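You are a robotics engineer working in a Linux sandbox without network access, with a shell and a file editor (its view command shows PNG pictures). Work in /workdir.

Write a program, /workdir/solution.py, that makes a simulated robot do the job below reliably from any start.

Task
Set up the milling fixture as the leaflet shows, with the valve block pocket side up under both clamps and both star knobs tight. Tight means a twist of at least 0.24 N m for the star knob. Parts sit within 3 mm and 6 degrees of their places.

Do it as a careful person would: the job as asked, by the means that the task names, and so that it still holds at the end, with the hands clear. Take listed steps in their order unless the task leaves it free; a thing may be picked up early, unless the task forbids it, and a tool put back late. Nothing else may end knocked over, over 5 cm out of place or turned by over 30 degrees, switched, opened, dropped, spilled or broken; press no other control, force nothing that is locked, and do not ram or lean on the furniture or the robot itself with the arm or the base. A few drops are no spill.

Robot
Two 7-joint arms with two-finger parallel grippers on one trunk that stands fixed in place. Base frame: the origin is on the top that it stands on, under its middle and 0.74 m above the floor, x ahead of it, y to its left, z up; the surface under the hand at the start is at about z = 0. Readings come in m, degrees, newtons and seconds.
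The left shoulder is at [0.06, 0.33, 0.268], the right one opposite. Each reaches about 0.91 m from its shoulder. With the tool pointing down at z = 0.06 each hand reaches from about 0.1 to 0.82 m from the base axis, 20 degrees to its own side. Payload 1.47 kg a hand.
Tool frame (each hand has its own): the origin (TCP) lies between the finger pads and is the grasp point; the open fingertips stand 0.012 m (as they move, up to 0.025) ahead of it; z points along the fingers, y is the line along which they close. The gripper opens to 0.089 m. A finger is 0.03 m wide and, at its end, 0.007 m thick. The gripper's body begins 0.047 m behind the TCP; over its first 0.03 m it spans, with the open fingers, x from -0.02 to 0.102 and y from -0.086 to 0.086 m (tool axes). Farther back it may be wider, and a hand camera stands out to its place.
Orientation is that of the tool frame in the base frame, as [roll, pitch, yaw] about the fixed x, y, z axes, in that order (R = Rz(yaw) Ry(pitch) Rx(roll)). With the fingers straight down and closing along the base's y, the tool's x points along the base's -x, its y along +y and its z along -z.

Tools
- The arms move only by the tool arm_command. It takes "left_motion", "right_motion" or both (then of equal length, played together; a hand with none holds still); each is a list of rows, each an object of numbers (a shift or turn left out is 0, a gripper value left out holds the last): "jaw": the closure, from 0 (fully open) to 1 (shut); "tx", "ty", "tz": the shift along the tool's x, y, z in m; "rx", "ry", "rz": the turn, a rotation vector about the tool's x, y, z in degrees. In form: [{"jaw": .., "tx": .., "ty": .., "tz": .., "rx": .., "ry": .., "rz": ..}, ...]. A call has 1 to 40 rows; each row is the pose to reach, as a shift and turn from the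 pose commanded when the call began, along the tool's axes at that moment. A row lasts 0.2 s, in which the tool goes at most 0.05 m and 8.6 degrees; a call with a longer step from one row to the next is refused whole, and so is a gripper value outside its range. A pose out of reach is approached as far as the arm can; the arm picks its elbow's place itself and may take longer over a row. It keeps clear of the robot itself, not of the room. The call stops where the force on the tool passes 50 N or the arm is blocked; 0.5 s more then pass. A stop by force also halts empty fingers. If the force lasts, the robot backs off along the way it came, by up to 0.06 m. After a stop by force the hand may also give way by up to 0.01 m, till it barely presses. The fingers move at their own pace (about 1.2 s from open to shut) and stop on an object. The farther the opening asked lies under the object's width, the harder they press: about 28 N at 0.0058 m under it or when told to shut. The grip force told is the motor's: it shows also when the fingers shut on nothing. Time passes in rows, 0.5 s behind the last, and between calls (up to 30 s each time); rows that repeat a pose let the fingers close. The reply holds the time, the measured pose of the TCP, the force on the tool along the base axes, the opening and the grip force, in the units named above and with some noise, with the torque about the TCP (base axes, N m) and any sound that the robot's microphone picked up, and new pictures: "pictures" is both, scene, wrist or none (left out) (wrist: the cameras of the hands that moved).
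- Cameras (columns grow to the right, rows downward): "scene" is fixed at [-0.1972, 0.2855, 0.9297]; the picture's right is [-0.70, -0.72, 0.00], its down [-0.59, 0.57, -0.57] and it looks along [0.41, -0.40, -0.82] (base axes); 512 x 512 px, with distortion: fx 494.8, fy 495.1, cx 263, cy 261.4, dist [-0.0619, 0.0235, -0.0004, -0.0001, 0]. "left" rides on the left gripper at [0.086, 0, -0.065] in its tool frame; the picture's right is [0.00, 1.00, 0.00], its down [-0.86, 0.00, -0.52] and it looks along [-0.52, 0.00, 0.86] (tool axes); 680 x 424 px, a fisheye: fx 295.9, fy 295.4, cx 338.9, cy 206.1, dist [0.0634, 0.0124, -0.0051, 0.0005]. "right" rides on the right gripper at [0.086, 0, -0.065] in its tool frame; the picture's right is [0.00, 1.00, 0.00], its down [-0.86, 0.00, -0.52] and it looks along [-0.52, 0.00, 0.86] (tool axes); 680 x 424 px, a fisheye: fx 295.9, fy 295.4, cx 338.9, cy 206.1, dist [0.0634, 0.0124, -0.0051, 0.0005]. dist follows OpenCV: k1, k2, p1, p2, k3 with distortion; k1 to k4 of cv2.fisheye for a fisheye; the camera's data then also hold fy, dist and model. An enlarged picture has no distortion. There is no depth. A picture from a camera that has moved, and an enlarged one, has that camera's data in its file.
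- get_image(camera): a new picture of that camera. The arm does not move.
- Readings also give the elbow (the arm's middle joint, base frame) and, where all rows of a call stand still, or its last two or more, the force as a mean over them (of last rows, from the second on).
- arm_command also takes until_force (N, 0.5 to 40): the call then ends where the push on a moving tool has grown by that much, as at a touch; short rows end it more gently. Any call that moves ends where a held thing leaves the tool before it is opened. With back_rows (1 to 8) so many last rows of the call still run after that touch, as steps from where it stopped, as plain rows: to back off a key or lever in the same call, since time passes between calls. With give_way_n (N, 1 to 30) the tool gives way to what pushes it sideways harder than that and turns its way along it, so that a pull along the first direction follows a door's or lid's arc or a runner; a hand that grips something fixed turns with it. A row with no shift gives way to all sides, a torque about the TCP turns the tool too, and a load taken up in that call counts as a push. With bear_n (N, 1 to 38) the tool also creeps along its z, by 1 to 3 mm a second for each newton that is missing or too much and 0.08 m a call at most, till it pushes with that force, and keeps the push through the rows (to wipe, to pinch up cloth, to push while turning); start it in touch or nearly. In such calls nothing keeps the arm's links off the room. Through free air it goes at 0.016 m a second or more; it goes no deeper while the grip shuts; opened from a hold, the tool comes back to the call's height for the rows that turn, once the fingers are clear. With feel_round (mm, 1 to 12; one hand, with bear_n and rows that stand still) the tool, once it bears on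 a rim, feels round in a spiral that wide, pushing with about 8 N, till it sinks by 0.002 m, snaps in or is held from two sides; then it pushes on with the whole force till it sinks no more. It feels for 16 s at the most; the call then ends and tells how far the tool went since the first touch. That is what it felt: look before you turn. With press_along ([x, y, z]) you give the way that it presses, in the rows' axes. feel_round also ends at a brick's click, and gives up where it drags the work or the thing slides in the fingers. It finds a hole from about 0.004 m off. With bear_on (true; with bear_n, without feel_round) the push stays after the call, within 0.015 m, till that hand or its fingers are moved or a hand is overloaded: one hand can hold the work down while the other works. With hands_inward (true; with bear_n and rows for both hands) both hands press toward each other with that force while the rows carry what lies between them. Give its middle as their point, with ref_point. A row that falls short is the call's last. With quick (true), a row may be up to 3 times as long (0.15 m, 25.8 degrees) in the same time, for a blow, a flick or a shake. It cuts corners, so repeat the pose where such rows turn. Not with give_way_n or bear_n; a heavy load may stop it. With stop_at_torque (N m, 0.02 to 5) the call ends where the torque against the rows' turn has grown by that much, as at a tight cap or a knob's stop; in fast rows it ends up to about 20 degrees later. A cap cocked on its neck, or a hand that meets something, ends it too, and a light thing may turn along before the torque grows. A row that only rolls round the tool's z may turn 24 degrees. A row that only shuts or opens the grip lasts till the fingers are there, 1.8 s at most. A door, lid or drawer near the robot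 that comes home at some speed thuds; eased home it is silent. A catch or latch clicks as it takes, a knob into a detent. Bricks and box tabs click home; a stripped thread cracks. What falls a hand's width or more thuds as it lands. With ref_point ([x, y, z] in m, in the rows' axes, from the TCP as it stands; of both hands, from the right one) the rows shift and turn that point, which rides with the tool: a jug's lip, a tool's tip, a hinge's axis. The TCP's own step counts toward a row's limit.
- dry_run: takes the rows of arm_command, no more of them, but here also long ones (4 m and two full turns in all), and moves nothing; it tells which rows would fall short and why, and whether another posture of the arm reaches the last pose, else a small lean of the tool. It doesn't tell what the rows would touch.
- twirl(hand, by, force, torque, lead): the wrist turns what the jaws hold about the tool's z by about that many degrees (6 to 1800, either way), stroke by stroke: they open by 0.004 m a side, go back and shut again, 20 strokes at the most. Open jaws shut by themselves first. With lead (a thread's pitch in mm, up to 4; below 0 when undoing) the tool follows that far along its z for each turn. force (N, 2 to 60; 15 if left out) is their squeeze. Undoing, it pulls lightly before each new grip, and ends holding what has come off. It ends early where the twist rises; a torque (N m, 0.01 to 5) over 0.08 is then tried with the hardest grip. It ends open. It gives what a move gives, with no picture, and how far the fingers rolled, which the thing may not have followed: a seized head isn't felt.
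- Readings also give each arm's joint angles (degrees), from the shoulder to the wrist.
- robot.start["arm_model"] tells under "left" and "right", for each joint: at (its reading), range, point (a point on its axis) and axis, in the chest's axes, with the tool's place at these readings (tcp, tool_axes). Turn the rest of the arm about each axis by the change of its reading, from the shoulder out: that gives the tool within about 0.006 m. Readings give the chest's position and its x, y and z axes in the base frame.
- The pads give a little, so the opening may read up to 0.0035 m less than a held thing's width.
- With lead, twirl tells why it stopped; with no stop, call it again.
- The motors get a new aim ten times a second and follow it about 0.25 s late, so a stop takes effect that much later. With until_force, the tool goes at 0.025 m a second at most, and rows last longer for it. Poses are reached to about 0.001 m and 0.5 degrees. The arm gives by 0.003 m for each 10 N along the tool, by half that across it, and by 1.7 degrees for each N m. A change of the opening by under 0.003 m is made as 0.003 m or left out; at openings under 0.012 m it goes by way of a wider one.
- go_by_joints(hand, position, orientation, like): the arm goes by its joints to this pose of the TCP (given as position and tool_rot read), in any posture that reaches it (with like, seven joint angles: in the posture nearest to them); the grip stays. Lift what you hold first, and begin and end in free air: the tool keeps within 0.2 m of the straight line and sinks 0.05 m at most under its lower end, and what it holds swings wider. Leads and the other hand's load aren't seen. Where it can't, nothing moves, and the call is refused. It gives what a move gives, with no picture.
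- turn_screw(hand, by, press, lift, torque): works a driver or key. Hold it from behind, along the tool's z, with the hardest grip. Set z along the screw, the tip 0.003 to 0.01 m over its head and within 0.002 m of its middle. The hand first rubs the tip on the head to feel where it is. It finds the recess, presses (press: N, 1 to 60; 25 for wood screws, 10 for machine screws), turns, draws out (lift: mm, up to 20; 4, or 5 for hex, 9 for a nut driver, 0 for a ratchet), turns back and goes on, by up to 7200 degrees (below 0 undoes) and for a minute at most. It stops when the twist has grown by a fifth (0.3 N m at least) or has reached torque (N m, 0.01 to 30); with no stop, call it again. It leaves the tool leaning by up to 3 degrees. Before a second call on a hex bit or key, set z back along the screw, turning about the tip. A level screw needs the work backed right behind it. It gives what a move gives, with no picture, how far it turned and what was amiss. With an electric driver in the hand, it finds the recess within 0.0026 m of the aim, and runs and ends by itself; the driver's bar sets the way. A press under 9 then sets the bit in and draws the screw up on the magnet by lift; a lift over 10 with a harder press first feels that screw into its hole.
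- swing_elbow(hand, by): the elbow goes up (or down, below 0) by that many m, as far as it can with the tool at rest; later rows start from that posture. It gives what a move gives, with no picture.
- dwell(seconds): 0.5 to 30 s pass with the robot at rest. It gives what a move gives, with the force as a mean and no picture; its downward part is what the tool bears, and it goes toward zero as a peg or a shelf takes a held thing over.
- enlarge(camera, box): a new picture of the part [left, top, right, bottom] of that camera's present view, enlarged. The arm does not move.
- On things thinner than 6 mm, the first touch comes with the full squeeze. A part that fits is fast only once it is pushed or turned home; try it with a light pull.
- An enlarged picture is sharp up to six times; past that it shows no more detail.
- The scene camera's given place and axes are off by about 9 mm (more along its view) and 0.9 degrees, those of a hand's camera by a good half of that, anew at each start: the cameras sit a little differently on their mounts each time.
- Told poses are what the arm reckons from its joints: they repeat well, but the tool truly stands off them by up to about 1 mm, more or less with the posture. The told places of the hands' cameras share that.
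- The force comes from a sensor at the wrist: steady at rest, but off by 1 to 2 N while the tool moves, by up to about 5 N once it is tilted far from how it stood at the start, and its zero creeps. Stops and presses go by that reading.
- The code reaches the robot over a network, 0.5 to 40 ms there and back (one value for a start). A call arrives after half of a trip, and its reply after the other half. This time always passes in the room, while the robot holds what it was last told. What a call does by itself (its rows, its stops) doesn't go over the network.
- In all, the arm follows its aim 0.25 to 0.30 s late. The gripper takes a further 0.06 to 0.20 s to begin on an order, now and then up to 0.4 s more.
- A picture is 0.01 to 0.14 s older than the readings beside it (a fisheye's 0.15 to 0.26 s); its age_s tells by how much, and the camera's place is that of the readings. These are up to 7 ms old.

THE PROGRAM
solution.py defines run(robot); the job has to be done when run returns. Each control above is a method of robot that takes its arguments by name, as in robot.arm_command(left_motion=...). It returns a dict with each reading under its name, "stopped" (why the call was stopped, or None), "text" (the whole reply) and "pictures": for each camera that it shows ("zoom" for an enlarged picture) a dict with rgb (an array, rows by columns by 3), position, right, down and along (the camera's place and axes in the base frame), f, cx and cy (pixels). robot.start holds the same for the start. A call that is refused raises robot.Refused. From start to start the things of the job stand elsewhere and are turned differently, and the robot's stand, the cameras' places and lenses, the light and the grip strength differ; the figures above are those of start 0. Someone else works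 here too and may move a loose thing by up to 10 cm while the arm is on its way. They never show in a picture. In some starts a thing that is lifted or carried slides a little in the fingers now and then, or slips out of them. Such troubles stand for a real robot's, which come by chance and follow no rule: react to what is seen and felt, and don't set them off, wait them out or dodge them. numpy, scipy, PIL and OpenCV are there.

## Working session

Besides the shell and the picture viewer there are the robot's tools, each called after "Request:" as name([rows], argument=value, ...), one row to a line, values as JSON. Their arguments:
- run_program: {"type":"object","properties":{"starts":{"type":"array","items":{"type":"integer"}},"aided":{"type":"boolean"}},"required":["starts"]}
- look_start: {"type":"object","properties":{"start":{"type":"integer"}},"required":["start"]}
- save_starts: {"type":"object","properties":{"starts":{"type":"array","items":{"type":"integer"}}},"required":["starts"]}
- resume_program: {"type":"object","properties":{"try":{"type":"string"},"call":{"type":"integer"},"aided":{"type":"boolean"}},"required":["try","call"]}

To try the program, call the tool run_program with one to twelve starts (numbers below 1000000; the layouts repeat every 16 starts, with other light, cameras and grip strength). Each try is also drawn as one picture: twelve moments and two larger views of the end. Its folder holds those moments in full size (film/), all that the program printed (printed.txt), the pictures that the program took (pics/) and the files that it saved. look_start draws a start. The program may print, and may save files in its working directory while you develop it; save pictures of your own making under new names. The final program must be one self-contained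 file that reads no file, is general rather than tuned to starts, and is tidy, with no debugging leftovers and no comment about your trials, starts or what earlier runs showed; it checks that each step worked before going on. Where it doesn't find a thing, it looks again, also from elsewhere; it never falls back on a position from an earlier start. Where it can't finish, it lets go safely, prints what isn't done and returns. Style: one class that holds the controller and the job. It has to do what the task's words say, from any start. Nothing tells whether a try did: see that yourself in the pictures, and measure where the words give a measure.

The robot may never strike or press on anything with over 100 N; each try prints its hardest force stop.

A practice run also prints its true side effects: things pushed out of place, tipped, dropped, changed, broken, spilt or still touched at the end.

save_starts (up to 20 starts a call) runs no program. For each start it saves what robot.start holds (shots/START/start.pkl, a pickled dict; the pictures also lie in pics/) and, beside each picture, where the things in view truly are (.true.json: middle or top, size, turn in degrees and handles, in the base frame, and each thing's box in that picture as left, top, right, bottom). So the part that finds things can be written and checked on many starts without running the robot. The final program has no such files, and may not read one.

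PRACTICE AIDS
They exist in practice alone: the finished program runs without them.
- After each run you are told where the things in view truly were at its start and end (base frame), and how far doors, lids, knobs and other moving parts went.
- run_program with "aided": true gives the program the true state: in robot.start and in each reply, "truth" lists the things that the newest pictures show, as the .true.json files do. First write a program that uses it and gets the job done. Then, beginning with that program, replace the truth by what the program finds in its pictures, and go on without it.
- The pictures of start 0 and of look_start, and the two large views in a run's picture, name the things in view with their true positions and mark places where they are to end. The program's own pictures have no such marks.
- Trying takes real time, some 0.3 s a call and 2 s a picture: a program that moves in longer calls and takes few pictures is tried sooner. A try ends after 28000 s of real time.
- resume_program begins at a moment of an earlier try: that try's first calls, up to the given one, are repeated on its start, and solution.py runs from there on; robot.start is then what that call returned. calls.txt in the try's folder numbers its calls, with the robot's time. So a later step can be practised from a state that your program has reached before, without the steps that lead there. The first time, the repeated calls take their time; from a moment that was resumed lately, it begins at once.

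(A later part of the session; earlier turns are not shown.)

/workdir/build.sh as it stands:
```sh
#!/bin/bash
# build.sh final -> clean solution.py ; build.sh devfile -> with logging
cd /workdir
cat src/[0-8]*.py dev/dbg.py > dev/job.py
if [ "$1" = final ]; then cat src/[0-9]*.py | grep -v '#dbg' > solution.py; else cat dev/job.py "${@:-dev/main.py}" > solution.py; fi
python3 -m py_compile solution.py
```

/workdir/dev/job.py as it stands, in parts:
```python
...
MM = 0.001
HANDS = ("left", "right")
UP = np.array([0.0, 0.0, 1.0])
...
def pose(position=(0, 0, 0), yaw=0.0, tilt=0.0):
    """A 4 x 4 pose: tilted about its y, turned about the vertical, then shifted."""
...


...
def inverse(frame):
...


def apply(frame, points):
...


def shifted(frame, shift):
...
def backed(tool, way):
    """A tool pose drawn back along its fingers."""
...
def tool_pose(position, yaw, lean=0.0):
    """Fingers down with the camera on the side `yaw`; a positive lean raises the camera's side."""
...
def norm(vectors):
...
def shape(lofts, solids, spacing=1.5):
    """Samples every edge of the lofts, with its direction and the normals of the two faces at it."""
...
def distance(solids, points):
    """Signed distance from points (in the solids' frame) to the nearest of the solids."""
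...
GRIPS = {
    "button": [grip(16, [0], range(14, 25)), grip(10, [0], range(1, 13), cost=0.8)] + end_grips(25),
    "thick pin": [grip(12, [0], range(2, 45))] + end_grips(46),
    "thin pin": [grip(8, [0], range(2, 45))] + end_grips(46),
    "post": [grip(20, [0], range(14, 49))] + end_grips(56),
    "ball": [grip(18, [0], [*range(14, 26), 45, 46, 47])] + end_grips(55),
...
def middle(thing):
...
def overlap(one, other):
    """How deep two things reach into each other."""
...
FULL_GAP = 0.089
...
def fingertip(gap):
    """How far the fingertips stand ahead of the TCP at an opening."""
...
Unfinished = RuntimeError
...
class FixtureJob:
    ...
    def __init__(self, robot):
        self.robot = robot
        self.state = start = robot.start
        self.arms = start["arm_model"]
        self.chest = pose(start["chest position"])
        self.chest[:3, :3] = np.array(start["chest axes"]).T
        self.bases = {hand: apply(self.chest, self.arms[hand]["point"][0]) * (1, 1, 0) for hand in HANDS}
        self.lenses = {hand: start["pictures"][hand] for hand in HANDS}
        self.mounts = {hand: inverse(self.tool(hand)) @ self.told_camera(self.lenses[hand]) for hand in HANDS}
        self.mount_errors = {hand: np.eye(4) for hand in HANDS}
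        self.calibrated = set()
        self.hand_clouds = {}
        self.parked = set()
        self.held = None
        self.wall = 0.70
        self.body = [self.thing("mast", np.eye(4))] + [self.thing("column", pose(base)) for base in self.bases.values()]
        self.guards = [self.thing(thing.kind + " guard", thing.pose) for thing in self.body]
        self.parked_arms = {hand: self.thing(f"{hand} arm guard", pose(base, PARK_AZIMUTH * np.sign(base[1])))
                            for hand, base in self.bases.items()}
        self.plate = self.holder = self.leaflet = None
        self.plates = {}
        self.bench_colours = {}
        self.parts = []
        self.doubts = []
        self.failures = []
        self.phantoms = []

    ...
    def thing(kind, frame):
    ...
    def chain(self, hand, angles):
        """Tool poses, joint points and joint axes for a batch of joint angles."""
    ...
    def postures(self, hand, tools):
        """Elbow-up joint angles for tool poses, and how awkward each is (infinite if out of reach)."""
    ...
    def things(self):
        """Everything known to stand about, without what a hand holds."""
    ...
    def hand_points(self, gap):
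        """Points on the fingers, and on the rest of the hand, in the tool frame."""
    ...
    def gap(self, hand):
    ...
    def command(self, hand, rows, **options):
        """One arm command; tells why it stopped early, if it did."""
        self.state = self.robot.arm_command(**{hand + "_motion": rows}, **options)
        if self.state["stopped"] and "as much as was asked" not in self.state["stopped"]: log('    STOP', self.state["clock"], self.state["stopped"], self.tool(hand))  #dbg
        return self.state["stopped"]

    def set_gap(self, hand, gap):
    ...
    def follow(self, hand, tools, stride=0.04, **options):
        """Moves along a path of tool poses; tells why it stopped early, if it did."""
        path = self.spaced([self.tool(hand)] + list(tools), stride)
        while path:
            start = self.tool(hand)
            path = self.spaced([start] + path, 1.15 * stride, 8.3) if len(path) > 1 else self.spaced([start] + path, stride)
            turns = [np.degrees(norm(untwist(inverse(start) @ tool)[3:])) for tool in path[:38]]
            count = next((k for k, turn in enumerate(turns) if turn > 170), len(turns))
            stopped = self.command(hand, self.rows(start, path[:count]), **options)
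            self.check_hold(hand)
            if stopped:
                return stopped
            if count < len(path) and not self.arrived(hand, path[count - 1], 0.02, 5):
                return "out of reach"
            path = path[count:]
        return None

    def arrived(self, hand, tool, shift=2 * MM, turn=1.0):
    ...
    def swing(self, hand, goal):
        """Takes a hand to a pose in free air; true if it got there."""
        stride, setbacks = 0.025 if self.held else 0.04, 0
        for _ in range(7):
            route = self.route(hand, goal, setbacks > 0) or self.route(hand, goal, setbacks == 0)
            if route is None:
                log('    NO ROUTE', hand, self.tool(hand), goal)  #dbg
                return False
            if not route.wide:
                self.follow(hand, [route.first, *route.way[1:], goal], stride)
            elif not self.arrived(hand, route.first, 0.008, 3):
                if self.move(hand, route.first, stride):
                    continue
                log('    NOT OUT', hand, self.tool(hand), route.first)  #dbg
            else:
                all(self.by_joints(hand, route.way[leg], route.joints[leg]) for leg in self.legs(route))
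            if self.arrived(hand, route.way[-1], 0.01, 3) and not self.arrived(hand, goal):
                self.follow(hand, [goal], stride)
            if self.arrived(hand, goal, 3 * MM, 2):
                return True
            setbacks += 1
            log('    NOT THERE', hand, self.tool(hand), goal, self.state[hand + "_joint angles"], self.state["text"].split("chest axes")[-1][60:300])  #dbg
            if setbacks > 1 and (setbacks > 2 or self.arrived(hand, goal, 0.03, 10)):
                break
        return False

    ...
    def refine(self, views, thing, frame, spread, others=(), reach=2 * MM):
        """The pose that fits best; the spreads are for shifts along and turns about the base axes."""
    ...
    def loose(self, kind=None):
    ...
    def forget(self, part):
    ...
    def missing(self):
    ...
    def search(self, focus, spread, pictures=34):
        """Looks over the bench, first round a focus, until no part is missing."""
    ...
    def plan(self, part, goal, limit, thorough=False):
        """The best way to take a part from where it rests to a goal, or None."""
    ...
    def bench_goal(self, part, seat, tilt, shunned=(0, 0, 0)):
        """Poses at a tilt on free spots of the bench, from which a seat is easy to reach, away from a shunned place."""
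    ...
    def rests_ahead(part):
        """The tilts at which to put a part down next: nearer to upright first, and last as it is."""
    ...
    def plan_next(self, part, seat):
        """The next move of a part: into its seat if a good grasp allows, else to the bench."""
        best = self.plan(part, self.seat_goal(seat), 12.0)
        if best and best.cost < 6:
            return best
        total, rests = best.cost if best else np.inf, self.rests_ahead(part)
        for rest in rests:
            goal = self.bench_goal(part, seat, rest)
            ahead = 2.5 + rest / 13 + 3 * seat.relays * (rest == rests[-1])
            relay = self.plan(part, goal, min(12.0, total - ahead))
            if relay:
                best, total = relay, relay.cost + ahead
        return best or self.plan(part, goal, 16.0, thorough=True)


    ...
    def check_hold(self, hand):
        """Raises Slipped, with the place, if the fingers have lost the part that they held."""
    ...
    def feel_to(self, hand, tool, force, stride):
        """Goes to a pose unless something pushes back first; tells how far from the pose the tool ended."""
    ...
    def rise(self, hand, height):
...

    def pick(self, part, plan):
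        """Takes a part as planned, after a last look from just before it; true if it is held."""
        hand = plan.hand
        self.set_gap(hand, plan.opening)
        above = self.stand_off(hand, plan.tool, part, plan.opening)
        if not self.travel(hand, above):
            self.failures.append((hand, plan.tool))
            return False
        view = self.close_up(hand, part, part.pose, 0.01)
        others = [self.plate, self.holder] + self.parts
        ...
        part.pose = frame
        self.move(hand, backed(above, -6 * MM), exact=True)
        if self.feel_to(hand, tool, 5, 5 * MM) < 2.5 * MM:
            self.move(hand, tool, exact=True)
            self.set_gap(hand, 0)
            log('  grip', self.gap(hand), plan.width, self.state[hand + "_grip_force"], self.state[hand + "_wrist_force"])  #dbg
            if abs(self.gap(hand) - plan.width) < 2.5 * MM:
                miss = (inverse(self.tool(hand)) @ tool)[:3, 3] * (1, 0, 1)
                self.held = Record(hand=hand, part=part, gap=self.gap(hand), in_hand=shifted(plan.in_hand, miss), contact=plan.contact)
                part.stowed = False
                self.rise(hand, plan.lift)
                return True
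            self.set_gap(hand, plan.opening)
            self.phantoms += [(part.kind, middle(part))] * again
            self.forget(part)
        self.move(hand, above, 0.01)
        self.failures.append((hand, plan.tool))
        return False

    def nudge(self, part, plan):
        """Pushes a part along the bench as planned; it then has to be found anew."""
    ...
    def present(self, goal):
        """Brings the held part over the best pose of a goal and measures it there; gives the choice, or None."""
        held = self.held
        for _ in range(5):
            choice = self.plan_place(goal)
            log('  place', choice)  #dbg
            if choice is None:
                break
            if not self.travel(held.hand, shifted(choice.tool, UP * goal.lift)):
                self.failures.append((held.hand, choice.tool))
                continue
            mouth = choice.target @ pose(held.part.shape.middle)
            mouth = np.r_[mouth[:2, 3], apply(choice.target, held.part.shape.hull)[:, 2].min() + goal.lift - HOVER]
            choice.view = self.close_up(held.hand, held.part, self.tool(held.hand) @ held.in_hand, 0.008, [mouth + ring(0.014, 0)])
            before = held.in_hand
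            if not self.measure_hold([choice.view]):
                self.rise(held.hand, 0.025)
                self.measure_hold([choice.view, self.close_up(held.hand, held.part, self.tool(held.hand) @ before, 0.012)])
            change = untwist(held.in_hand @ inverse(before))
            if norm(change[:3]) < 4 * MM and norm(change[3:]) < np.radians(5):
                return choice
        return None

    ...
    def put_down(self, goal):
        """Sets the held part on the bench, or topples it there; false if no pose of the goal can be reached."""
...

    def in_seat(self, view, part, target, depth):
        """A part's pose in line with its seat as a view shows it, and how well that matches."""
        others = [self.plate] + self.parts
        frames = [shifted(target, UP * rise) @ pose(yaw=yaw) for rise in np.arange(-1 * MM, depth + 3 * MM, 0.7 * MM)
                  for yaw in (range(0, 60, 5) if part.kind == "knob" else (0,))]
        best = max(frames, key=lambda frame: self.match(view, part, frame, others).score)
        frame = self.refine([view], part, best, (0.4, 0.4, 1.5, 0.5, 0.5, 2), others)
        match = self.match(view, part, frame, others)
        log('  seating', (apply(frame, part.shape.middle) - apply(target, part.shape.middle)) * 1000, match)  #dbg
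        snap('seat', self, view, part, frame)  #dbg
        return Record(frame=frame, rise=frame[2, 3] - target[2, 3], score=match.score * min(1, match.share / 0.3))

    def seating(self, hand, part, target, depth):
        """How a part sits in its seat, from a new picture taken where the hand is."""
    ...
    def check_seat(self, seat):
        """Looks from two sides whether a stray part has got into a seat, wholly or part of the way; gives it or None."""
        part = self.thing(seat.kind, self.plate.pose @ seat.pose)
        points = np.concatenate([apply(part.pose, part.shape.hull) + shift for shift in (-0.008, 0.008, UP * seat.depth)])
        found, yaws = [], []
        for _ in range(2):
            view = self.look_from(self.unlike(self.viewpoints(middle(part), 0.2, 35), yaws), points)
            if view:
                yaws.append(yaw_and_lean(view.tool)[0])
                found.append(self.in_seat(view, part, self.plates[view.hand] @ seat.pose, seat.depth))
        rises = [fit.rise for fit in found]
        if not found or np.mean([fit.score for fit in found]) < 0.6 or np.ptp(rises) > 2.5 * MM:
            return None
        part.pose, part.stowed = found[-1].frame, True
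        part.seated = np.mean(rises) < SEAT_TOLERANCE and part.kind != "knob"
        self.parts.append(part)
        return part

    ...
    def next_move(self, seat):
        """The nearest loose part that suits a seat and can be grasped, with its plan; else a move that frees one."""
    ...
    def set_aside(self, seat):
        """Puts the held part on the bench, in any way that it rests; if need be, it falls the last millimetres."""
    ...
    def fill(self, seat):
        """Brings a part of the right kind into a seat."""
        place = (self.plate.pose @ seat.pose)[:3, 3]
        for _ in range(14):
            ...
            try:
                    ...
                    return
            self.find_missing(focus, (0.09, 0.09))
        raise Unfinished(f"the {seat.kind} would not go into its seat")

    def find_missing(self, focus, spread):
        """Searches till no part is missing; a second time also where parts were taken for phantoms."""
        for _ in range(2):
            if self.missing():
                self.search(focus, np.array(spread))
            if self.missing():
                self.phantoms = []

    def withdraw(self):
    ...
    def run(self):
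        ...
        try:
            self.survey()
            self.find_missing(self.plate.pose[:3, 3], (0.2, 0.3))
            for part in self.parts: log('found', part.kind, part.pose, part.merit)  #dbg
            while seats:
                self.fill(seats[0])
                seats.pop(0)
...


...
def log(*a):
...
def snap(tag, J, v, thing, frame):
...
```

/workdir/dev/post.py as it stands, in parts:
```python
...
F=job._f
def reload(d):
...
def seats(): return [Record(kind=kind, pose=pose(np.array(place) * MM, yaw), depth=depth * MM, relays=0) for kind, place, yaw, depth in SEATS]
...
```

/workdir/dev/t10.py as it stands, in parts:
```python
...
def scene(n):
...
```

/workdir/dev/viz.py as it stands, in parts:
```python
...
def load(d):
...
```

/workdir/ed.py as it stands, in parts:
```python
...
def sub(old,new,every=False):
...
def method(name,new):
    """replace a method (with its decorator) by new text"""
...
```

```bash
cd /workdir/dev && cat > t23.py <<'EOF'
from post import *
import sys
J,V=reload(sys.argv[1]); k=int(sys.argv[2]); J.failures=[]; J.phantoms=[]
seat=seats()[k]
part=J.loose(seat.kind)[0]; print(F(part.pose))
allp=J.parts
for label,parts in (('empty',[part]),('no knob',[p for p in allp if p.kind!='knob']+[part])):
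 J.parts=parts
 for th in (False,True):
  for name,goal in [(r,J.bench_goal(part,seat,r)) for r in J.rests_ahead(part)]:
    t=time.time(); pl=J.plan(part,goal,30,th)
    print(label,th,name,f'{time.time()-t:.1f}s',pl and (pl.hand,round(pl.cost,1),pl.width,F(pl.tool),F(pl.place.tool),F(pl.in_hand),(pl.contact*1000).round(1)))
J.parts=allp
w=GRIPS[seat.kind][0].width
for hand,yaw,l in (('right',120,20),('right',120,35),('right',106,35),('right',106,45),('right',166,35),('right',-14,-20),('right',-14,-10),('right',-74,-40),('right',-74,-30),('left',-14,-25),('left',46,-35),('left',-74,-40)):
    tool=backed(tool_pose(np.r_[middle(part)[:2],0.021],yaw,l),fingertip(w)-0.006)
    out=[]
    for cloud in J.hand_points(w+0.006):
        pts=apply(tool,cloud)
        d=sorted([(distance(t.shape.solids,apply(inverse(t.pose),pts)).min(),t.kind) for t in J.things()+[J.parked_arms[HANDS[hand=='left']]] if t is not part])[:2]
        out.append([(round(a*1000),b) for a,b in d])
    ang,c=J.postures(hand,[tool]); joints=J.chain(hand,ang)[1]
    links = np.concatenate([np.linspace(joints[:, a], joints[:, b], 5, axis=1) for a, b in ((3, 4), (4, 6))], 1)[0]
    d=sorted([(distance(t.shape.solids,apply(inverse(t.pose),links)).min(),t.kind) for t in J.things()+[J.parked_arms[HANDS[hand=='left']]] if t is not part])[:2]
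    print(hand,yaw,l,c.round(1),out,[(round(a*1000),b) for a,b in d])
EOF
python3 t23.py 025_start10 13
```

```text
<[178.6 330.5   0. ] yaw 46.2 z [ 0. -0.  1.]>
empty False 0 1.7s ('left', np.float64(5.4), 0.0347, '<[180.  330.2  35.4] yaw -13.8 lean -30.0>', '<[381.3 489.7  35.4] yaw 20.0 lean -30.0>', '<[16.5  0.  31.3] yaw 0.0 lean -30.0>', array([ 2.2,  0. , 14.6]))
empty True 0 8.2s ('right', np.float64(4.1), 0.0347, '<[184.8 329.   38.4] yaw -13.8 lean -32.5>', '<[383.2  34.7  38.4] yaw 60.0 lean -32.5>', '<[15.3  0.  35.8] yaw 0.0 lean -32.5>', array([ 5.2,  0. , 15.8]))
no knob False 0 2.1s None
no knob True 0 12.4s None
right 120 20 [0.2] [[(-9, 'plate'), (0, 'column guard')], [(-11, 'column guard'), (-2, 'left arm guard')]] [(37, 'left arm guard'), (74, 'column guard')]
right 120 35 [0.5] [[(-10, 'plate'), (0, 'column guard')], [(1, 'clamp'), (1, 'block')]] [(80, 'left arm guard'), (97, 'block')]
right 106 35 [1.8] [[(-9, 'plate'), (-1, 'column guard')], [(-10, 'column guard'), (-1, 'block')]] [(77, 'left arm guard'), (90, 'column guard')]
right 106 45 [2.3] [[(-10, 'plate'), (0, 'column guard')], [(-7, 'block'), (-2, 'column guard')]] [(85, 'block'), (88, 'clamp')]
right 166 35 [0.3] [[(-2, 'plate'), (16, 'column guard')], [(-4, 'knob'), (-4, 'clamp')]] [(49, 'knob'), (71, 'plate')]
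right -14 -20 [0.2] [[(1, 'plate'), (17, 'column guard')], [(-4, 'left arm guard'), (-4, 'block')]] [(35, 'left arm guard'), (75, 'knob')]
right -14 -10 [0.2] [[(3, 'plate'), (17, 'column guard')], [(-34, 'left arm guard'), (-6, 'knob')]] [(6, 'left arm guard'), (65, 'column guard')]
right -74 -40 [1.9] [[(-9, 'plate'), (-1, 'column guard')], [(-15, 'plate'), (-6, 'column guard')]] [(90, 'left arm guard'), (95, 'block')]
right -74 -30 [1.6] [[(-9, 'plate'), (-1, 'column guard')], [(-14, 'column guard'), (2, 'block')]] [(63, 'left arm guard'), (83, 'column guard')]
left -14 -25 [2.6] [[(0, 'plate'), (16, 'column guard')], [(-8, 'block'), (0, 'clamp')]] [(32, 'column guard'), (66, 'knob')]
left 46 -35 [1.5] [[(-9, 'plate'), (5, 'column guard')], [(-4, 'block'), (1, 'clamp')]] [(57, 'column guard'), (75, 'knob')]
left -74 -40 [2.1] [[(-9, 'plate'), (-1, 'column guard')], [(-15, 'plate'), (-6, 'column guard')]] [(46, 'column guard'), (95, 'block')]
```

```bash
cd /workdir && grep -h -A8 ' block <' runs/025_start1[345]/log.txt | grep 'grip' | head -3; W=200 ./L 025_start13 | grep -A9 ' block <' | grep feel_to; cat > tmp/e.py <<'EOF'
from ed import *
sub('''                self.held = Record(hand=hand, part=part, gap=self.gap(hand), in_hand=shifted(plan.in_hand, miss), contact=plan.contact)
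                part.stowed = False
                self.rise(hand, plan.lift)
                return True
''','''                self.held = Record(hand=hand, part=part, gap=self.gap(hand), in_hand=shifted(plan.in_hand, miss),
                                   contact=plan.contact, threaded=False)
                if self.lift_off(plan.lift):
                    return True
''')
sub('''    def pick(self, part, plan):
''','''    def lift_off(self, height):
        """Lifts the gripped part with a limited pull; false, with the part given up, if it is stuck.

        A knob on its stud that withstands a light pull has caught the thread, and stays gripped where it is.
        """
        held, tool = self.held, self.tool(self.held.hand)
        on_stud = held.part.kind == "knob" and held.part.stowed
        held.part.stowed = False
        if self.feel_to(held.hand, shifted(tool, UP * height), 8 if on_stud else 25, (1.5 if on_stud else 4) * MM) > 5 * MM:
            self.move(held.hand, tool, 4 * MM)
            held.threaded = on_stud
            self.held = held if on_stud else None
        return self.held is not None

    def pick(self, part, plan):
''')
method('in_seat','''
    def in_seat(self, view, part, target, depth):
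        """A part's pose in line with its seat as a view shows it, and how well that matches."""
        others = [self.plate] + self.parts
        frames = [shifted(target, UP * rise) @ pose(yaw=yaw) for rise in np.arange(-1 * MM, depth + 3 * MM, 0.7 * MM)
                  for yaw in (range(0, 60, 4) if part.kind == "knob" else (0,))]
        frames.sort(key=lambda frame: -self.match(view, part, frame, others).score)
        frames = [self.refine([view], part, frame, (0.6, 0.6, 1.5, 0.5, 0.5, 3), others) for frame in frames[:len(frames) // 40 + 3]]
        match, frame = max(((self.match(view, part, frame, others), frame) for frame in frames), key=lambda fit: fit[0].score)
        log('  seating', (apply(frame, part.shape.middle) - apply(target, part.shape.middle)) * 1000, match)  #dbg
        snap('seat', self, view, part, frame)  #dbg
        return Record(frame=frame, rise=frame[2, 3] - target[2, 3], score=match.score * min(1, match.share / 0.3))
''')
method('insert','''
    def lower(self, goal):
        """Brings the held part down into its seat, feeling for it if need be; gives the seat's pose, or None."""
        hand, choice = self.held.hand, self.present(goal)
        if choice is None:
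            return None
        plate = self.refine([choice.view], self.plate, self.plates[hand], (1.2, 1.2, 0, 0, 0, 0), self.parts)
        log('  plate', (plate[:3, 3] - self.plates[hand][:3, 3]) * 1000, self.match(choice.view, self.plate, plate, self.parts))  #dbg
        target = plate @ inverse(self.plate.pose) @ choice.target
        tool = target @ inverse(self.held.in_hand)
        self.held.opening = choice.opening
        self.move(hand, shifted(tool, UP * (goal.seat.depth + 4 * MM)), 0.01, exact=True)
        self.feel_to(hand, shifted(tool, -UP * 5 * MM), 10, 1.5 * MM)
        if self.tool(hand)[2, 3] - tool[2, 3] > 1.5 * MM:
            self.command(hand, [{}] * 3, bear_n=12, feel_round=4, press_along=(-self.tool(hand)[2, :3]).tolist())
            log('    feel', (self.tool(hand)[:3, 3] - tool[:3, 3]) * 1000, self.state["text"].split("chest axes")[-1][50:].replace("\\n", "|"))  #dbg
            self.check_hold(hand)
        return target

    def insert(self, goal):
        """Sets the held part into its seat and lets go; true if it is then seen to sit there."""
        held, seat = self.held, goal.seat
        for _ in range(3):
            target = self.plates[held.hand] @ seat.pose if held.threaded else self.lower(goal)
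            if target is None:
                break
            held.part.seated = (self.screw_down if seat.kind == "knob" else self.press_in)(held.hand, held.part, target, seat)
            tool, held.threaded = target @ inverse(held.in_hand), False
            way_up = max(0.01, tool[2, 3] + goal.lift - self.tool(held.hand)[2, 3])
            if self.held and not self.lift_off(way_up):
                self.set_gap(held.hand, held.opening)
                self.forget(held.part)
            if self.held is None:
                self.rise(held.hand, way_up)
                break
            self.failures.append((held.hand, tool))
        return held.part.seated
''')
sub('''        if best and best.cost < 6:
            return best
''','''        if best and best.cost < 6 or part.stowed and part.kind == "knob":
            return best
''')
method('fill','''
    def plan_ahead(self, seats):
        """A part that the fixture would hem in before its turn, with a plan to move it away and its seat; or None."""
        parts, built = self.parts, [self.thing(seat.kind, self.plate.pose @ seat.pose) for seat in seats]
        for part in self.loose():
            if overlap(part, self.plate) > -0.1:
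                last = max(k for k, seat in enumerate(seats) if seat.kind == part.kind)
                goal = self.bench_goal(part, seats[last], self.rests_ahead(part)[-1])
                self.parts = [part] + built[:last]
                later = self.plan(part, goal, 12.0)
                self.parts = parts
                if later is None or later.cost > 7:
                    limit = later.cost - 2 if later else 12.0
                    plan = self.plan(part, goal, limit) or self.plan(part, goal, limit, thorough=True)
                    log('  AHEAD', part.kind, part.pose, later and later.cost, plan and (plan.cost, plan.hand, plan.tool))  #dbg
                    if plan:
                        return part, plan, seats[last]
        return None

    def carry_out(self, part, plan, seat):
        """Makes a planned move, and looks for what gets lost in it; true if the seat is then filled."""
        try:
            if plan.goal is None:
                self.nudge(part, plan)
            elif self.pick(part, plan):
                if plan.goal.seat is None:
                    seat.relays += 1
                    self.put_down(plan.goal)
                elif self.insert(plan.goal):
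                    return True
                if self.held:
                    self.set_aside(seat)
            focus = middle(part)
        except Slipped as slip:
            focus = slip.args[0]
            log('  SLIPPED', self.state["clock"], focus)  #dbg
        for reach in (0.02, np.inf):
            if seat.kind in self.missing() and norm((focus - (self.plate.pose @ seat.pose)[:3, 3])[:2]) < reach:
                part = self.check_seat(seat)
                if part and part.seated:
                    return True
            self.find_missing(focus, (0.09, 0.09))
        return False

    def fill(self, seat):
        """Brings a part of the right kind into a seat."""
        if not any(self.carry_out(*self.next_move(seat), seat) for _ in range(14)):
            raise Unfinished(f"the {seat.kind} would not go into its seat")
''')
method('find_missing','''
    def find_missing(self, focus, spread):
        """Searches till no part is missing; if that fails, the places taken for phantoms count again."""
        if self.missing():
            self.search(focus, np.array(spread))
        if self.missing():
            self.phantoms = []
''')
sub('''            self.find_missing(self.plate.pose[:3, 3], (0.2, 0.3))
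''','''            for _ in range(2):
                self.find_missing(self.plate.pose[:3, 3], (0.2, 0.3))
''')
sub('''            while seats:
                self.fill''','''            for _ in range(5):
                move = self.plan_ahead(seats)
                if move is None:
                    break
                self.carry_out(*move)
            while seats:
                self.fill''')
EOF
python3 tmp/e.py; ./build.sh; cat > dev/t24.py <<'EOF'
from post import *
import re
job.snap=lambda *a:None
run='025_start11'; txt=open(f'/workdir/runs/{run}/log.txt').read(); J,V=reload(run)
for sn in (58,53,67):
    k=int(re.findall(r'\[view (\d+)',txt.split(f'[snap {sn} ]')[0])[-1]); v=V[k]; J.parts=[p for p in v.parts if p.kind!='knob']; J.held=None
    s=min(seats()[12:14],key=lambda s:norm((J.plate.pose@s.pose)[:2,3]-v.tool[:2,3]))
    t=time.time(); J.in_seat(v,J.thing('knob',None),J.plates[v.hand]@s.pose,s.depth); print(time.time()-t)
for run in ('025_start10','025_start11','025_start13','025_start14','025_start15','025_start6'):
    txt=open(f'/workdir/runs/{run}/log.txt').read(); J,V=reload(run)
    k=int(re.findall(r'\[view (\d+)',txt.split('found ')[0])[-1])+1
    J.parts=V[k].parts; J.held=None; J.failures=[]
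    t=time.time(); r=J.plan_ahead(seats()); print(run,len(J.parts),r and r[0].kind,time.time()-t)
EOF
cd dev; SHOWLOG=1 python3 t24.py
```

```text
  grip 0.0157 0.016 26.6 (0, 0, 0)
  grip 0.056 0.056 27.2 (-1.7, -2.2, 3.3)
  grip 0.056 0.056 27.6 (-2.1, 0, 0.6)
    feel_to [-0.4432 -0.4608 -0.1451] None (-1, -0.4, 0.1)
    feel_to [0.3442 0.3873 5.5918] row 17 (right) (-0.5, 0.2, -2.8)
  seating [0.5121 0.553  3.7778] {score=0.7531 share=1 length=201.8}
2.466179609298706
  seating [-0.8261 -0.4418  3.4893] {score=0.8005 share=1 length=197.7}
2.3186731338500977
  seating [0.6766 0.4624 0.0865] {score=0.7528 share=0.9573 length=190.4}
2.6932148933410645
  AHEAD knob <[178.6 330.5   0. ] yaw 46.2 z [ 0. -0.  1.]> None (5.39, left, <[180.  330.2  35.4] yaw -13.8 lean -30.0>)
025_start10 15 knob 5.7131571769714355
  AHEAD clamp <[108.8 -33.1  -0.1] yaw 67.0 z [-0. -0.  1.]> None (4.924, left, <[108.4 -33.   22.4] yaw -23.0 lean -20.0>)
025_start11 15 clamp 19.741198301315308
025_start13 15 None 15.222546577453613
025_start14 15 None 21.299232482910156
025_start15 15 None 14.872455596923828
025_start6 15 None 14.788069486618042
```

```bash
cd /workdir && cat > tmp/e.py <<'EOF'
from ed import *
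sub('''        self.state = self.robot.arm_command(**{hand + "_motion": rows}, **options)
''','''        self.state = self.robot.arm_command(**{hand + "_motion": rows}, **options)
        self.wary |= "passed its limit" in (self.state["stopped"] or "")
''')
sub('''        """Moves along a path of tool poses; tells why it stopped early, if it did."""
''','''        """Moves along a path of tool poses, by feel after a knock; tells why it stopped early, if it did."""
        if self.wary:
            options.setdefault("until_force", 15)
''')
sub('''            if self.arrived(hand, goal, 3 * MM, 2):
                return True
''','''            if self.arrived(hand, goal, 3 * MM, 2):
                self.wary = False
                return True
''')
sub('''        self.held = None
        self.wall = 0.70''','''        self.held = None
        self.wary = False
        self.wall = 0.70''')
EOF
python3 tmp/e.py; ./build.sh; for f in $(grep -l SLIPPED runs/*/log.txt); do echo $f; W=200 ./L $(basename $(dirname $f)) | grep -B7 SLIPPED | grep -v 'hover\|feel_to\|seating\|plate'; done
```

```text
runs/022_start12/log.txt
1072 block <[ 74.3 148.7   0. ] yaw -90.2 z [ 0. -0.  1.]> (right, direct, 2.912, <[ 74.2 142.7  23.1] yaw 89.8 lean 0.0>, 0.068, <[ 6.   0.  23.1] yaw 180.0 lean 0.0>)
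  grip 0.0561 0.056 22.8 (0.2, -1.5, -0.6)
  place {tool=<[ 279.2 -144.    65.1] yaw -90.0 lean -0.0> cost=1.084 index=0 opening=0.0681 target=<[ 279.2 -150.2   41.8] yaw 90.0 z [-0.001 -0.     1.   ]>}
    STOP J 1094 stopped (right hand): the held thing left the tool; the commanded pose is now the measured one <[291.7 -41.9 148.8] yaw -47.6 lean -1.2>
  SLIPPED 1095 [ 0.2997 -0.0418  0.1454]
runs/022_start4/log.txt
411.5 block <[156.6  42.7   0. ] yaw 5.4 z [0. 0. 1.]> (right, direct, 2.6, <[165.6  43.6  27.7] yaw 5.4 lean -30.0>, 0.068, <[ 6.   0.  28.5] yaw 0.0 lean -30.0>)
  grip 0.0562 0.056 27.8 (0.5, -1.1, 0.6)
  place {tool=<[ 279.  -240.8   69.3] yaw 90.0 lean -30.0> cost=0.7985 index=0 opening=0.0682 target=<[ 278.9 -250.4   41.8] yaw 90.0 z [ 0.001 -0.001  1.   ]>}
    STOP 432.1 row 13 (right hand): the force on the tool passed its limit at 57 N (the readings are from after the stop); the commanded pose is now the measured one <[ 256.1 -143.6  121.1] yaw 67.5 l
    STOP 435.1 row 3 (right hand): the force on the tool passed its limit at 54 N (the readings are from after the stop); the commanded pose is now the measured one <[ 237.  -183.9  120.9] yaw 78.6 le
  SLIPPED 436.2 [ 0.2328 -0.192   0.1066]
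runs/023_start1/log.txt
578.9 clamp <[403.2  47.2   0. ] yaw -54.6 z [-0. -0.  1.]> (right, direct, 1.354, <[402.6  48.   26.6] yaw 125.4 lean 0.0>, 0.04, <[-1.   0.  26.6] yaw 180.0 lean 0.0>)
  grip 0.028 0.028 27.6 (0.1, 0.2, 0.6)
  place {tool=<[280.2  40.   93. ] yaw 90.0 lean 0.0> cost=0.2484 index=0 opening=0.04 target=<[280.2  39.   66. ] yaw -90.0 z [ 0. -0.  1.]>}
    STOP 596.1 row 4 (right hand): the held thing left the tool; the commanded pose is now the measured one <[379.1  50.6 125.6] yaw 118.1 lean -0.2>
  SLIPPED 599.6 [0.3796 0.0498 0.1043]
runs/023_start12/log.txt
1132 post <[ 295.9 -309.3   10. ] yaw -179.9 lean -90.0> None
  BLOCKER washer <[ 349.8 -398.1   29. ] yaw -94.7 z [0. 0. 1.]> <[ 349.8 -398.1   55.5] yaw -14.7 lean -0.0>
  grip 0.0241 0.024 22.9 (0.6, -1.1, 0.4)
  place {tool=<[400.5  80.4  27.2] yaw 40.0 lean 0.0> cost=0.03925 index=2 opening=0.0361 target=<[400.  80.   0.] yaw 40.0 z [0. 0. 1.]>}
    STOP J 1182 stopped (right hand): the held thing left the tool; the commanded pose is now the measured one <[ 462.  -153.6  120.5] yaw 17.3 lean -0.3>
  SLIPPED 1186 [ 0.4612 -0.1548  0.0964]
runs/025_start11/log.txt
    STOP 1282 row 3 (left hand): the force on the tool passed its limit at 53 N (the readings are from after the stop); the commanded pose is now the measured one <[ 232.1 -181.3  128.6] yaw -160.8 le
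    NOT OUT left <[ 232.1 -181.3  128.6] yaw -160.8 lean 0.4> <[ 209.8 -115.8  129.3] yaw -161.0 lean 0.3>
    NOT THERE left <[ 232.1 -181.3  128.6] yaw -160.8 lean 0.4> <[ 229.4 -185.   139.7] yaw -120.1 lean -0.1> (39.1, 19.7, 34.5, 114.1, -15.1, 45.4, -79) so far: 9, the hardest at 58 N
    STOP 1283 row 2 (left hand): the force on the tool passed its limit at 51 N (the readings are from after the stop); the commanded pose is now the measured one <[ 232.1 -181.1  128.7] yaw -160.6 le
    NOT OUT left <[ 232.1 -181.1  128.7] yaw -160.7 lean 0.5> <[178.9   1.  260. ] yaw -160.8 lean 0.4>
    NOT THERE left <[ 232.1 -181.1  128.7] yaw -160.7 lean 0.5> <[ 229.4 -185.   139.7] yaw -120.1 lean -0.1> (38.9, 19.4, 34.6, 114.7, -15, 44.7, -79) so far: 10, the hardest at 58 N
    STOP 1285 row 2 (left hand): the force on the tool passed its limit at 72 N (the readings are from after the stop); the commanded pose is now the measured one <[ 231.4 -174.2  139.3] yaw -160.5 le
  SLIPPED 1291 [ 0.2317 -0.1745  0.125 ]
```

```bash
cd /workdir && cat dev/truth.py | head -30; cat > dev/drop.py <<'EOF'


def tamper(J):
    rng = np.random.default_rng(int(abs(J.state['left_position'][0] * 1e4 + J.state['right_position'][1] * 1e4)) + SEED)
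    st = Record(held=None, u=None, done=set(), goal=None)
    command, by_joints, pick, search = J.command, J.by_joints, J.pick, J.search
    def pick2(part, plan):
        st.u = None
        ok = pick(part, plan)
        key = (part.kind, sum(p.seated for p in J.parts))
        if ok and key not in st.done and plan.goal.seat:
            st.done.add(key)
            if rng.random() < ODDS.get(part.kind, 0.4):
                st.u, st.a, st.b = rng.uniform(0.1, 0.97), plan.tool[:2, 3], plan.place.tool[:2, 3]
        return ok
    def past(p): return norm(p[:2] - st.a) / (norm(p[:2] - st.a) + norm(p[:2] - st.b) + 1e-9) > st.u
    def command2(hand, rows, **o):
        if st.u is not None and J.held and 'tx' in rows[0]:
            t = J.tool(hand)
            k = next((k for k, r in enumerate(rows) if past(apply(t, (r['tx'], r['ty'], r['tz'])))), None)
            if k is not None:
                st.u = None; jaw = 1 - (J.held.gap + 0.008) / FULL_GAP
                rows = [dict(r, jaw=jaw) if i >= k else r for i, r in enumerate(rows[:k + 3])]
                command(hand, rows, **o); command(hand, [{}] * 2); log('  DROP', J.held.part.kind, J.tool(hand))
                J.set_gap(hand, 0); return None
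        return command(hand, rows, **o)
    def by_joints2(hand, tool, angles):
        r = by_joints(hand, tool, angles)
        if st.u is not None and J.held and past(J.tool(hand)[:3, 3]):
            st.u = None; log('  DROP', J.held.part.kind, J.tool(hand))
            J.set_gap(hand, J.held.gap + 0.008); command(hand, [{}] * 2); J.set_gap(hand, 0); J.check_hold(hand)
        return r
    def search2(*a, **k):
        kinds = J.missing()
        if len(kinds) < 4:
            for t in J.robot.get_image(camera='scene').get('truth', []):
                if any(kind.split()[-1] in t['name'] and kind.split()[0] in t['name'] for kind in kinds): log('   TRUTH', t['name'], np.array(t['centre']) * 1000, 'tilt', t.get('tilt'), 'yaw', t.get('yaw'))
        search(*a, **k); log('   SEARCHED', J.state['clock'], J.missing())
    J.command, J.by_joints, J.pick, J.search = command2, by_joints2, pick2, search2
EOF
cat > dev/seed.py <<'EOF'
SEED = 1
ODDS = {'block': 1.0, 'ball': 0.8, 'thin pin': 0.7, 'thick pin': 0.6, 'button': 0.3}
EOF
python3 - <<'EOF'
import json,glob
d=json.load(open(sorted(glob.glob('/workdir/shots/0/pics/*scene.true.json'))[0])); print(d[0] if isinstance(d,list) else str(d)[:600])
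EOF
```

```text
import json,glob,numpy as np
NAMES={'rest button':'button','thick locating pin':'thick pin','thin locating pin':'thin pin','tooling ball':'ball','valve block':'block','heel post':'post','strap clamp':'clamp','thick washer':'washer','star knob':'knob','fixture parts holder':'holder','leaflet':'leaflet'}
def truth(n):
    out={}
    for f in glob.glob(f'/workdir/shots/{n%16}/pics/*.true.json'):
        d=json.load(open(f)); d=d if isinstance(d,list) else d.get('things',d)
        for t in d: out[(t['name'],tuple(t['centre']))]=t
    return list(out.values())
if __name__=='__main__':
    import matplotlib; matplotlib.use('Agg')
{'time_s': 0.0, 'things': [{'name': 'rest button', 'centre': [0.334, -0.189, 0.013], 'size': [0.016, 0.016, 0.025], 'yaw': 49.0, 'tilt': 0, 'foot_top_z': [0.0, 0.025], 'box': [237, 232, 243, 244]}, {'name': 'rest button', 'centre': [0.107, -0.552, 0.013], 'size': [0.016, 0.016, 0.025], 'yaw': 30.0, 'tilt': 0, 'foot_top_z': [0.0, 0.025]}, {'name': 'rest button', 'centre': [0.407, -0.529, 0.013], 'size': [0.016, 0.016, 0.025], 'yaw': -77.0, 'tilt': 0, 'foot_top_z': [0.0, 0.025], 'box': [311, 149, 318, 157]}, {'name': 'thick locating pin', 'centre': [0.124, -0.093, 0.023], 'size': [0.012, 0.012, 
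```

```bash
cd /workdir && ./build.sh dev/main.py dev/drop.py dev/seed.py && tail -5 solution.py && python3 -c "import solution"
```

```text
                if any(kind.split()[-1] in t['name'] and kind.split()[0] in t['name'] for kind in kinds): log('   TRUTH', t['name'], np.array(t['centre']) * 1000, 'tilt', t.get('tilt'), 'yaw', t.get('yaw'))
        search(*a, **k); log('   SEARCHED', J.state['clock'], J.missing())
    J.command, J.by_joints, J.pick, J.search = command2, by_joints2, pick2, search2
SEED = 1
ODDS = {'block': 1.0, 'ball': 0.8, 'thin pin': 0.7, 'thick pin': 0.6, 'button': 0.3}
```

Request:
run_program(starts=[10,2,3,5], aided=true)

```text
start 10: the program ran to its end; ended at 2032 s after 1135 calls; force stops 0; side effects: none; picture: runs/026_start10/film.png
truly, at the start (base frame, m): rest button middle [0.427, 0.211, 0.013], turned -21.0 degrees; rest button middle [0.163, 0.151, 0.013], turned 62.0 degrees; rest button middle [0.155, 0.1, 0.013], turned 10.0 degrees; thick locating pin middle [0.466, 0.223, 0.023], turned -80.0 degrees; thin locating pin middle [0.212, -0.03, 0.029], turned -90.0 degrees; tooling ball middle [0.446, -0.024, 0.027], turned -67.0 degrees; valve block middle [0.145, 0.533, 0.012], turned 45.0 degrees; heel post middle [0.4, 0.067, 0.028], turned 106.0 degrees; strap clamp middle [0.386, 0.501, 0.006], turned 16.0 degrees; thick washer middle [0.27, 0.022, 0.032], turned -90.0 degrees; heel post middle [0.221, -0.208, 0.028], turned -97.0 degrees; strap clamp middle [0.396, 0.598, 0.006], turned -72.0 degrees; thick washer middle [0.27, -0.03, 0.032], turned -90.0 degrees; star knob middle [0.424, 0.326, 0.014], turned -10.0 degrees; star knob middle [0.178, 0.331, 0.014], turned -103.0 degrees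; leaflet middle [0.597, 0.182, 0.133], turned -91.0 degrees
truly, at the end (base frame, m): rest button middle [0.298, 0.304, 0.03], turned 38.0 degrees; rest button middle [0.262, 0.304, 0.03], turned 53.0 degrees; rest button middle [0.28, 0.196, 0.03], turned 20.0 degrees; thick locating pin middle [0.268, 0.274, 0.039], turned -152.0 degrees; thin locating pin middle [0.268, 0.224, 0.039], turned -114.0 degrees; tooling ball middle [0.446, -0.024, 0.027], turned -67.0 degrees; valve block middle [0.28, 0.249, 0.054], turned -90.0 degrees; heel post middle [0.28, 0.366, 0.045], turned 106.0 degrees; strap clamp middle [0.329, 0.409, 0.025], turned 90.0 degrees; thick washer middle [0.27, 0.022, 0.032], turned -90.0 degrees; heel post middle [0.28, 0.134, 0.045], turned 95.0 degrees; strap clamp middle [0.28, 0.34, 0.072], turned 90.0 degrees; thick washer middle [0.27, -0.03, 0.032], turned -90.0 degrees; star knob middle [0.424, 0.326, 0.014], turned -10.0 degrees; star knob middle [0.418, 0.409, 0.014], turned -70.0 degrees
Not done: no clamp was found. Still to be fitted: clamp, washer, washer, knob, knob, ball.
seated 9 views 223 cpu 642 MB 408 {'SLIPPED': 6, 'RELAY': 2, 'NOT THERE': 1, 'NO ROUTE': 12, 'in hand again': 2}

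start 2: the program ran to its end; ended at 1479 s after 829 calls; force stops 0; side effects: none; picture: runs/026_start2/film.png
truly, at the start (base frame, m): rest button middle [0.455, 0.02, 0.013], turned -155.0 degrees; rest button middle [0.155, -0.345, 0.013], turned 146.0 degrees; rest button middle [0.397, -0.335, 0.013], turned -7.0 degrees; thick locating pin middle [0.133, -0.16, 0.023], turned 112.0 degrees; thin locating pin middle [0.295, -0.214, 0.029], turned -90.0 degrees; tooling ball middle [0.224, -0.113, 0.027], turned -109.0 degrees; valve block middle [0.233, 0.263, 0.012], turned 87.0 degrees; heel post middle [0.185, 0.002, 0.028], turned 54.0 degrees; strap clamp middle [0.463, 0.336, 0.006], turned 59.0 degrees; thick washer middle [0.353, -0.162, 0.032], turned -90.0 degrees; heel post middle [0.41, -0.069, 0.028], turned -59.0 degrees; strap clamp middle [0.393, 0.22, 0.006], turned 159.0 degrees; thick washer middle [0.353, -0.214, 0.032], turned -90.0 degrees; star knob middle [0.385, 0.405, 0.014], turned 39.0 degrees; star knob middle [0.379, 0.058, 0.014], turned -177.0 degrees; leaflet middle [0.589, 0.036, 0.133], turned -92.0 degrees
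truly, at the end (base frame, m): rest button middle [0.262, 0.104, 0.03], turned 116.0 degrees; rest button middle [0.28, -0.004, 0.03], turned -113.0 degrees; rest button middle [0.298, 0.104, 0.03], turned -47.0 degrees; thick locating pin middle [0.268, 0.074, 0.039], turned 91.0 degrees; thin locating pin middle [0.268, 0.024, 0.039], turned -90.0 degrees; tooling ball middle [0.224, -0.113, 0.027], turned -109.0 degrees; valve block middle [0.28, 0.05, 0.054], turned -90.0 degrees; heel post middle [0.28, 0.166, 0.045], turned 135.0 degrees; strap clamp middle [0.28, 0.14, 0.072], turned 90.0 degrees; thick washer middle [0.353, -0.162, 0.032], turned -90.0 degrees; heel post middle [0.28, -0.066, 0.045], turned -100.0 degrees; strap clamp middle [0.312, 0.173, 0.044], turned 122.0 degrees; thick washer middle [0.353, -0.214, 0.032], turned -90.0 degrees; star knob middle [0.385, 0.405, 0.014], turned 39.0 degrees; star knob middle [0.379, 0.058, 0.014], turned -177.0 degrees
Not done: no clamp was found. Still to be fitted: clamp, washer, washer, knob, knob, ball.
seated 9 views 150 cpu 412 MB 377 {'SLIPPED': 2, 'RELAY': 3, 'NOT THERE': 1, 'NO ROUTE': 8, 'SOUND': 1, 'in hand again': 2}

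start 3: the program ran to its end; ended at 2018 s after 1153 calls; force stops 0; side effects: none; picture: runs/026_start3/film.png
truly, at the start (base frame, m): rest button middle [0.265, 0.149, 0.013], turned -143.0 degrees; rest button middle [0.094, -0.007, 0.013], turned 123.0 degrees; rest button middle [0.336, 0.27, 0.013], turned 160.0 degrees; thick locating pin middle [0.415, -0.055, 0.023], turned -165.0 degrees; thin locating pin middle [0.313, 0.042, 0.029], turned -87.0 degrees; tooling ball middle [0.167, 0.141, 0.027], turned -178.0 degrees; valve block middle [0.05, 0.513, 0.012], turned -82.0 degrees; heel post middle [0.219, 0.063, 0.028], turned -87.0 degrees; strap clamp middle [0.162, 0.718, 0.006], turned -68.0 degrees; thick washer middle [0.368, 0.097, 0.032], turned -87.0 degrees; heel post middle [0.217, -0.113, 0.028], turned 174.0 degrees; strap clamp middle [0.344, 0.494, 0.006], turned -21.0 degrees; thick washer middle [0.371, 0.045, 0.032], turned -87.0 degrees; star knob middle [0.334, 0.4, 0.014], turned 130.0 degrees; star knob middle [0.376, 0.624, 0.014], turned 62.0 degrees; leaflet middle [0.537, 0.307, 0.133], turned -84.0 degrees
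truly, at the end (base frame, m): rest button middle [0.23, 0.246, 0.03], turned 80.0 degrees; rest button middle [0.248, 0.354, 0.03], turned 83.0 degrees; rest button middle [0.212, 0.354, 0.03], turned 170.0 degrees; thick locating pin middle [0.218, 0.324, 0.039], turned -144.0 degrees; thin locating pin middle [0.218, 0.274, 0.039], turned 71.0 degrees; tooling ball middle [0.167, 0.141, 0.027], turned -178.0 degrees; valve block middle [0.348, 0.293, 0.028], turned -69.0 degrees; heel post middle [0.219, 0.063, 0.028], turned -87.0 degrees; strap clamp middle [0.162, 0.718, 0.006], turned -68.0 degrees; thick washer middle [0.368, 0.097, 0.032], turned -87.0 degrees; heel post middle [0.217, -0.113, 0.028], turned 174.0 degrees; strap clamp middle [0.344, 0.494, 0.006], turned -21.0 degrees; thick washer middle [0.371, 0.045, 0.032], turned -87.0 degrees; star knob middle [0.334, 0.4, 0.014], turned 130.0 degrees; star knob middle [0.376, 0.624, 0.014], turned 62.0 degrees
Not done: no block was found. Still to be fitted: block, post, post, clamp, clamp, washer, washer, knob, knob, ball.
seated 5 views 243 cpu 559 MB 387 {'SLIPPED': 3, 'RELAY': 6, 'NOT THERE': 6, 'NO ROUTE': 13, ' feel [': 2, 'in hand again': 2}

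start 5: the program ran to its end; ended at 993 s after 625 calls; force stops 0; side effects: none; picture: runs/026_start5/film.png
truly, at the start (base frame, m): rest button middle [0.268, -0.28, 0.013], turned 156.0 degrees; rest button middle [0.179, 0.21, 0.013], turned 17.0 degrees; rest button middle [0.208, -0.274, 0.013], turned -140.0 degrees; thick locating pin middle [0.123, -0.039, 0.023], turned 100.0 degrees; thin locating pin middle [0.295, -0.114, 0.029], turned -90.0 degrees; tooling ball middle [0.149, 0.044, 0.027], turned -25.0 degrees; valve block middle [0.178, 0.526, 0.012], turned 34.0 degrees; heel post middle [0.171, 0.118, 0.028], turned 69.0 degrees; strap clamp middle [0.374, 0.332, 0.006], turned -168.0 degrees; thick washer middle [0.353, -0.062, 0.032], turned -90.0 degrees; heel post middle [0.396, -0.023, 0.028], turned -90.0 degrees; strap clamp middle [0.266, 0.345, 0.006], turned -46.0 degrees; thick washer middle [0.353, -0.114, 0.032], turned -90.0 degrees; star knob middle [0.531, 0.466, 0.014], turned -69.0 degrees; star knob middle [0.409, 0.209, 0.014], turned 149.0 degrees; leaflet middle [0.609, 0.116, 0.133], turned -92.0 degrees
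truly, at the end (base frame, m): rest button middle [0.298, 0.204, 0.03], turned 155.0 degrees; rest button middle [0.262, 0.204, 0.03], turned -112.0 degrees; rest button middle [0.28, 0.096, 0.03], turned 74.0 degrees; thick locating pin middle [0.268, 0.174, 0.039], turned 109.0 degrees; thin locating pin middle [0.268, 0.124, 0.039], turned -112.0 degrees; tooling ball middle [0.149, 0.044, 0.027], turned -25.0 degrees; valve block middle [0.339, 0.369, 0.02], turned -2.0 degrees; heel post middle [0.171, 0.118, 0.028], turned 69.0 degrees; strap clamp middle [0.374, 0.332, 0.006], turned -168.0 degrees; thick washer middle [0.353, -0.062, 0.032], turned -90.0 degrees; heel post middle [0.396, -0.023, 0.028], turned -90.0 degrees; strap clamp middle [0.265, 0.344, 0.006], turned -45.0 degrees; thick washer middle [0.353, -0.114, 0.032], turned -90.0 degrees; star knob middle [0.531, 0.466, 0.014], turned -69.0 degrees; star knob middle [0.409, 0.209, 0.014], turned 149.0 degrees
Not done: no block was found. Still to be fitted: block, post, post, clamp, clamp, washer, washer, knob, knob, ball.
seated 5 views 124 cpu 197 MB 377 {'SLIPPED': 2, 'NOT THERE': 1, 'NOT OUT': 1, 'NO ROUTE': 1, 'SOUND': 1, ' feel [': 1, 'in hand again': 2}
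```

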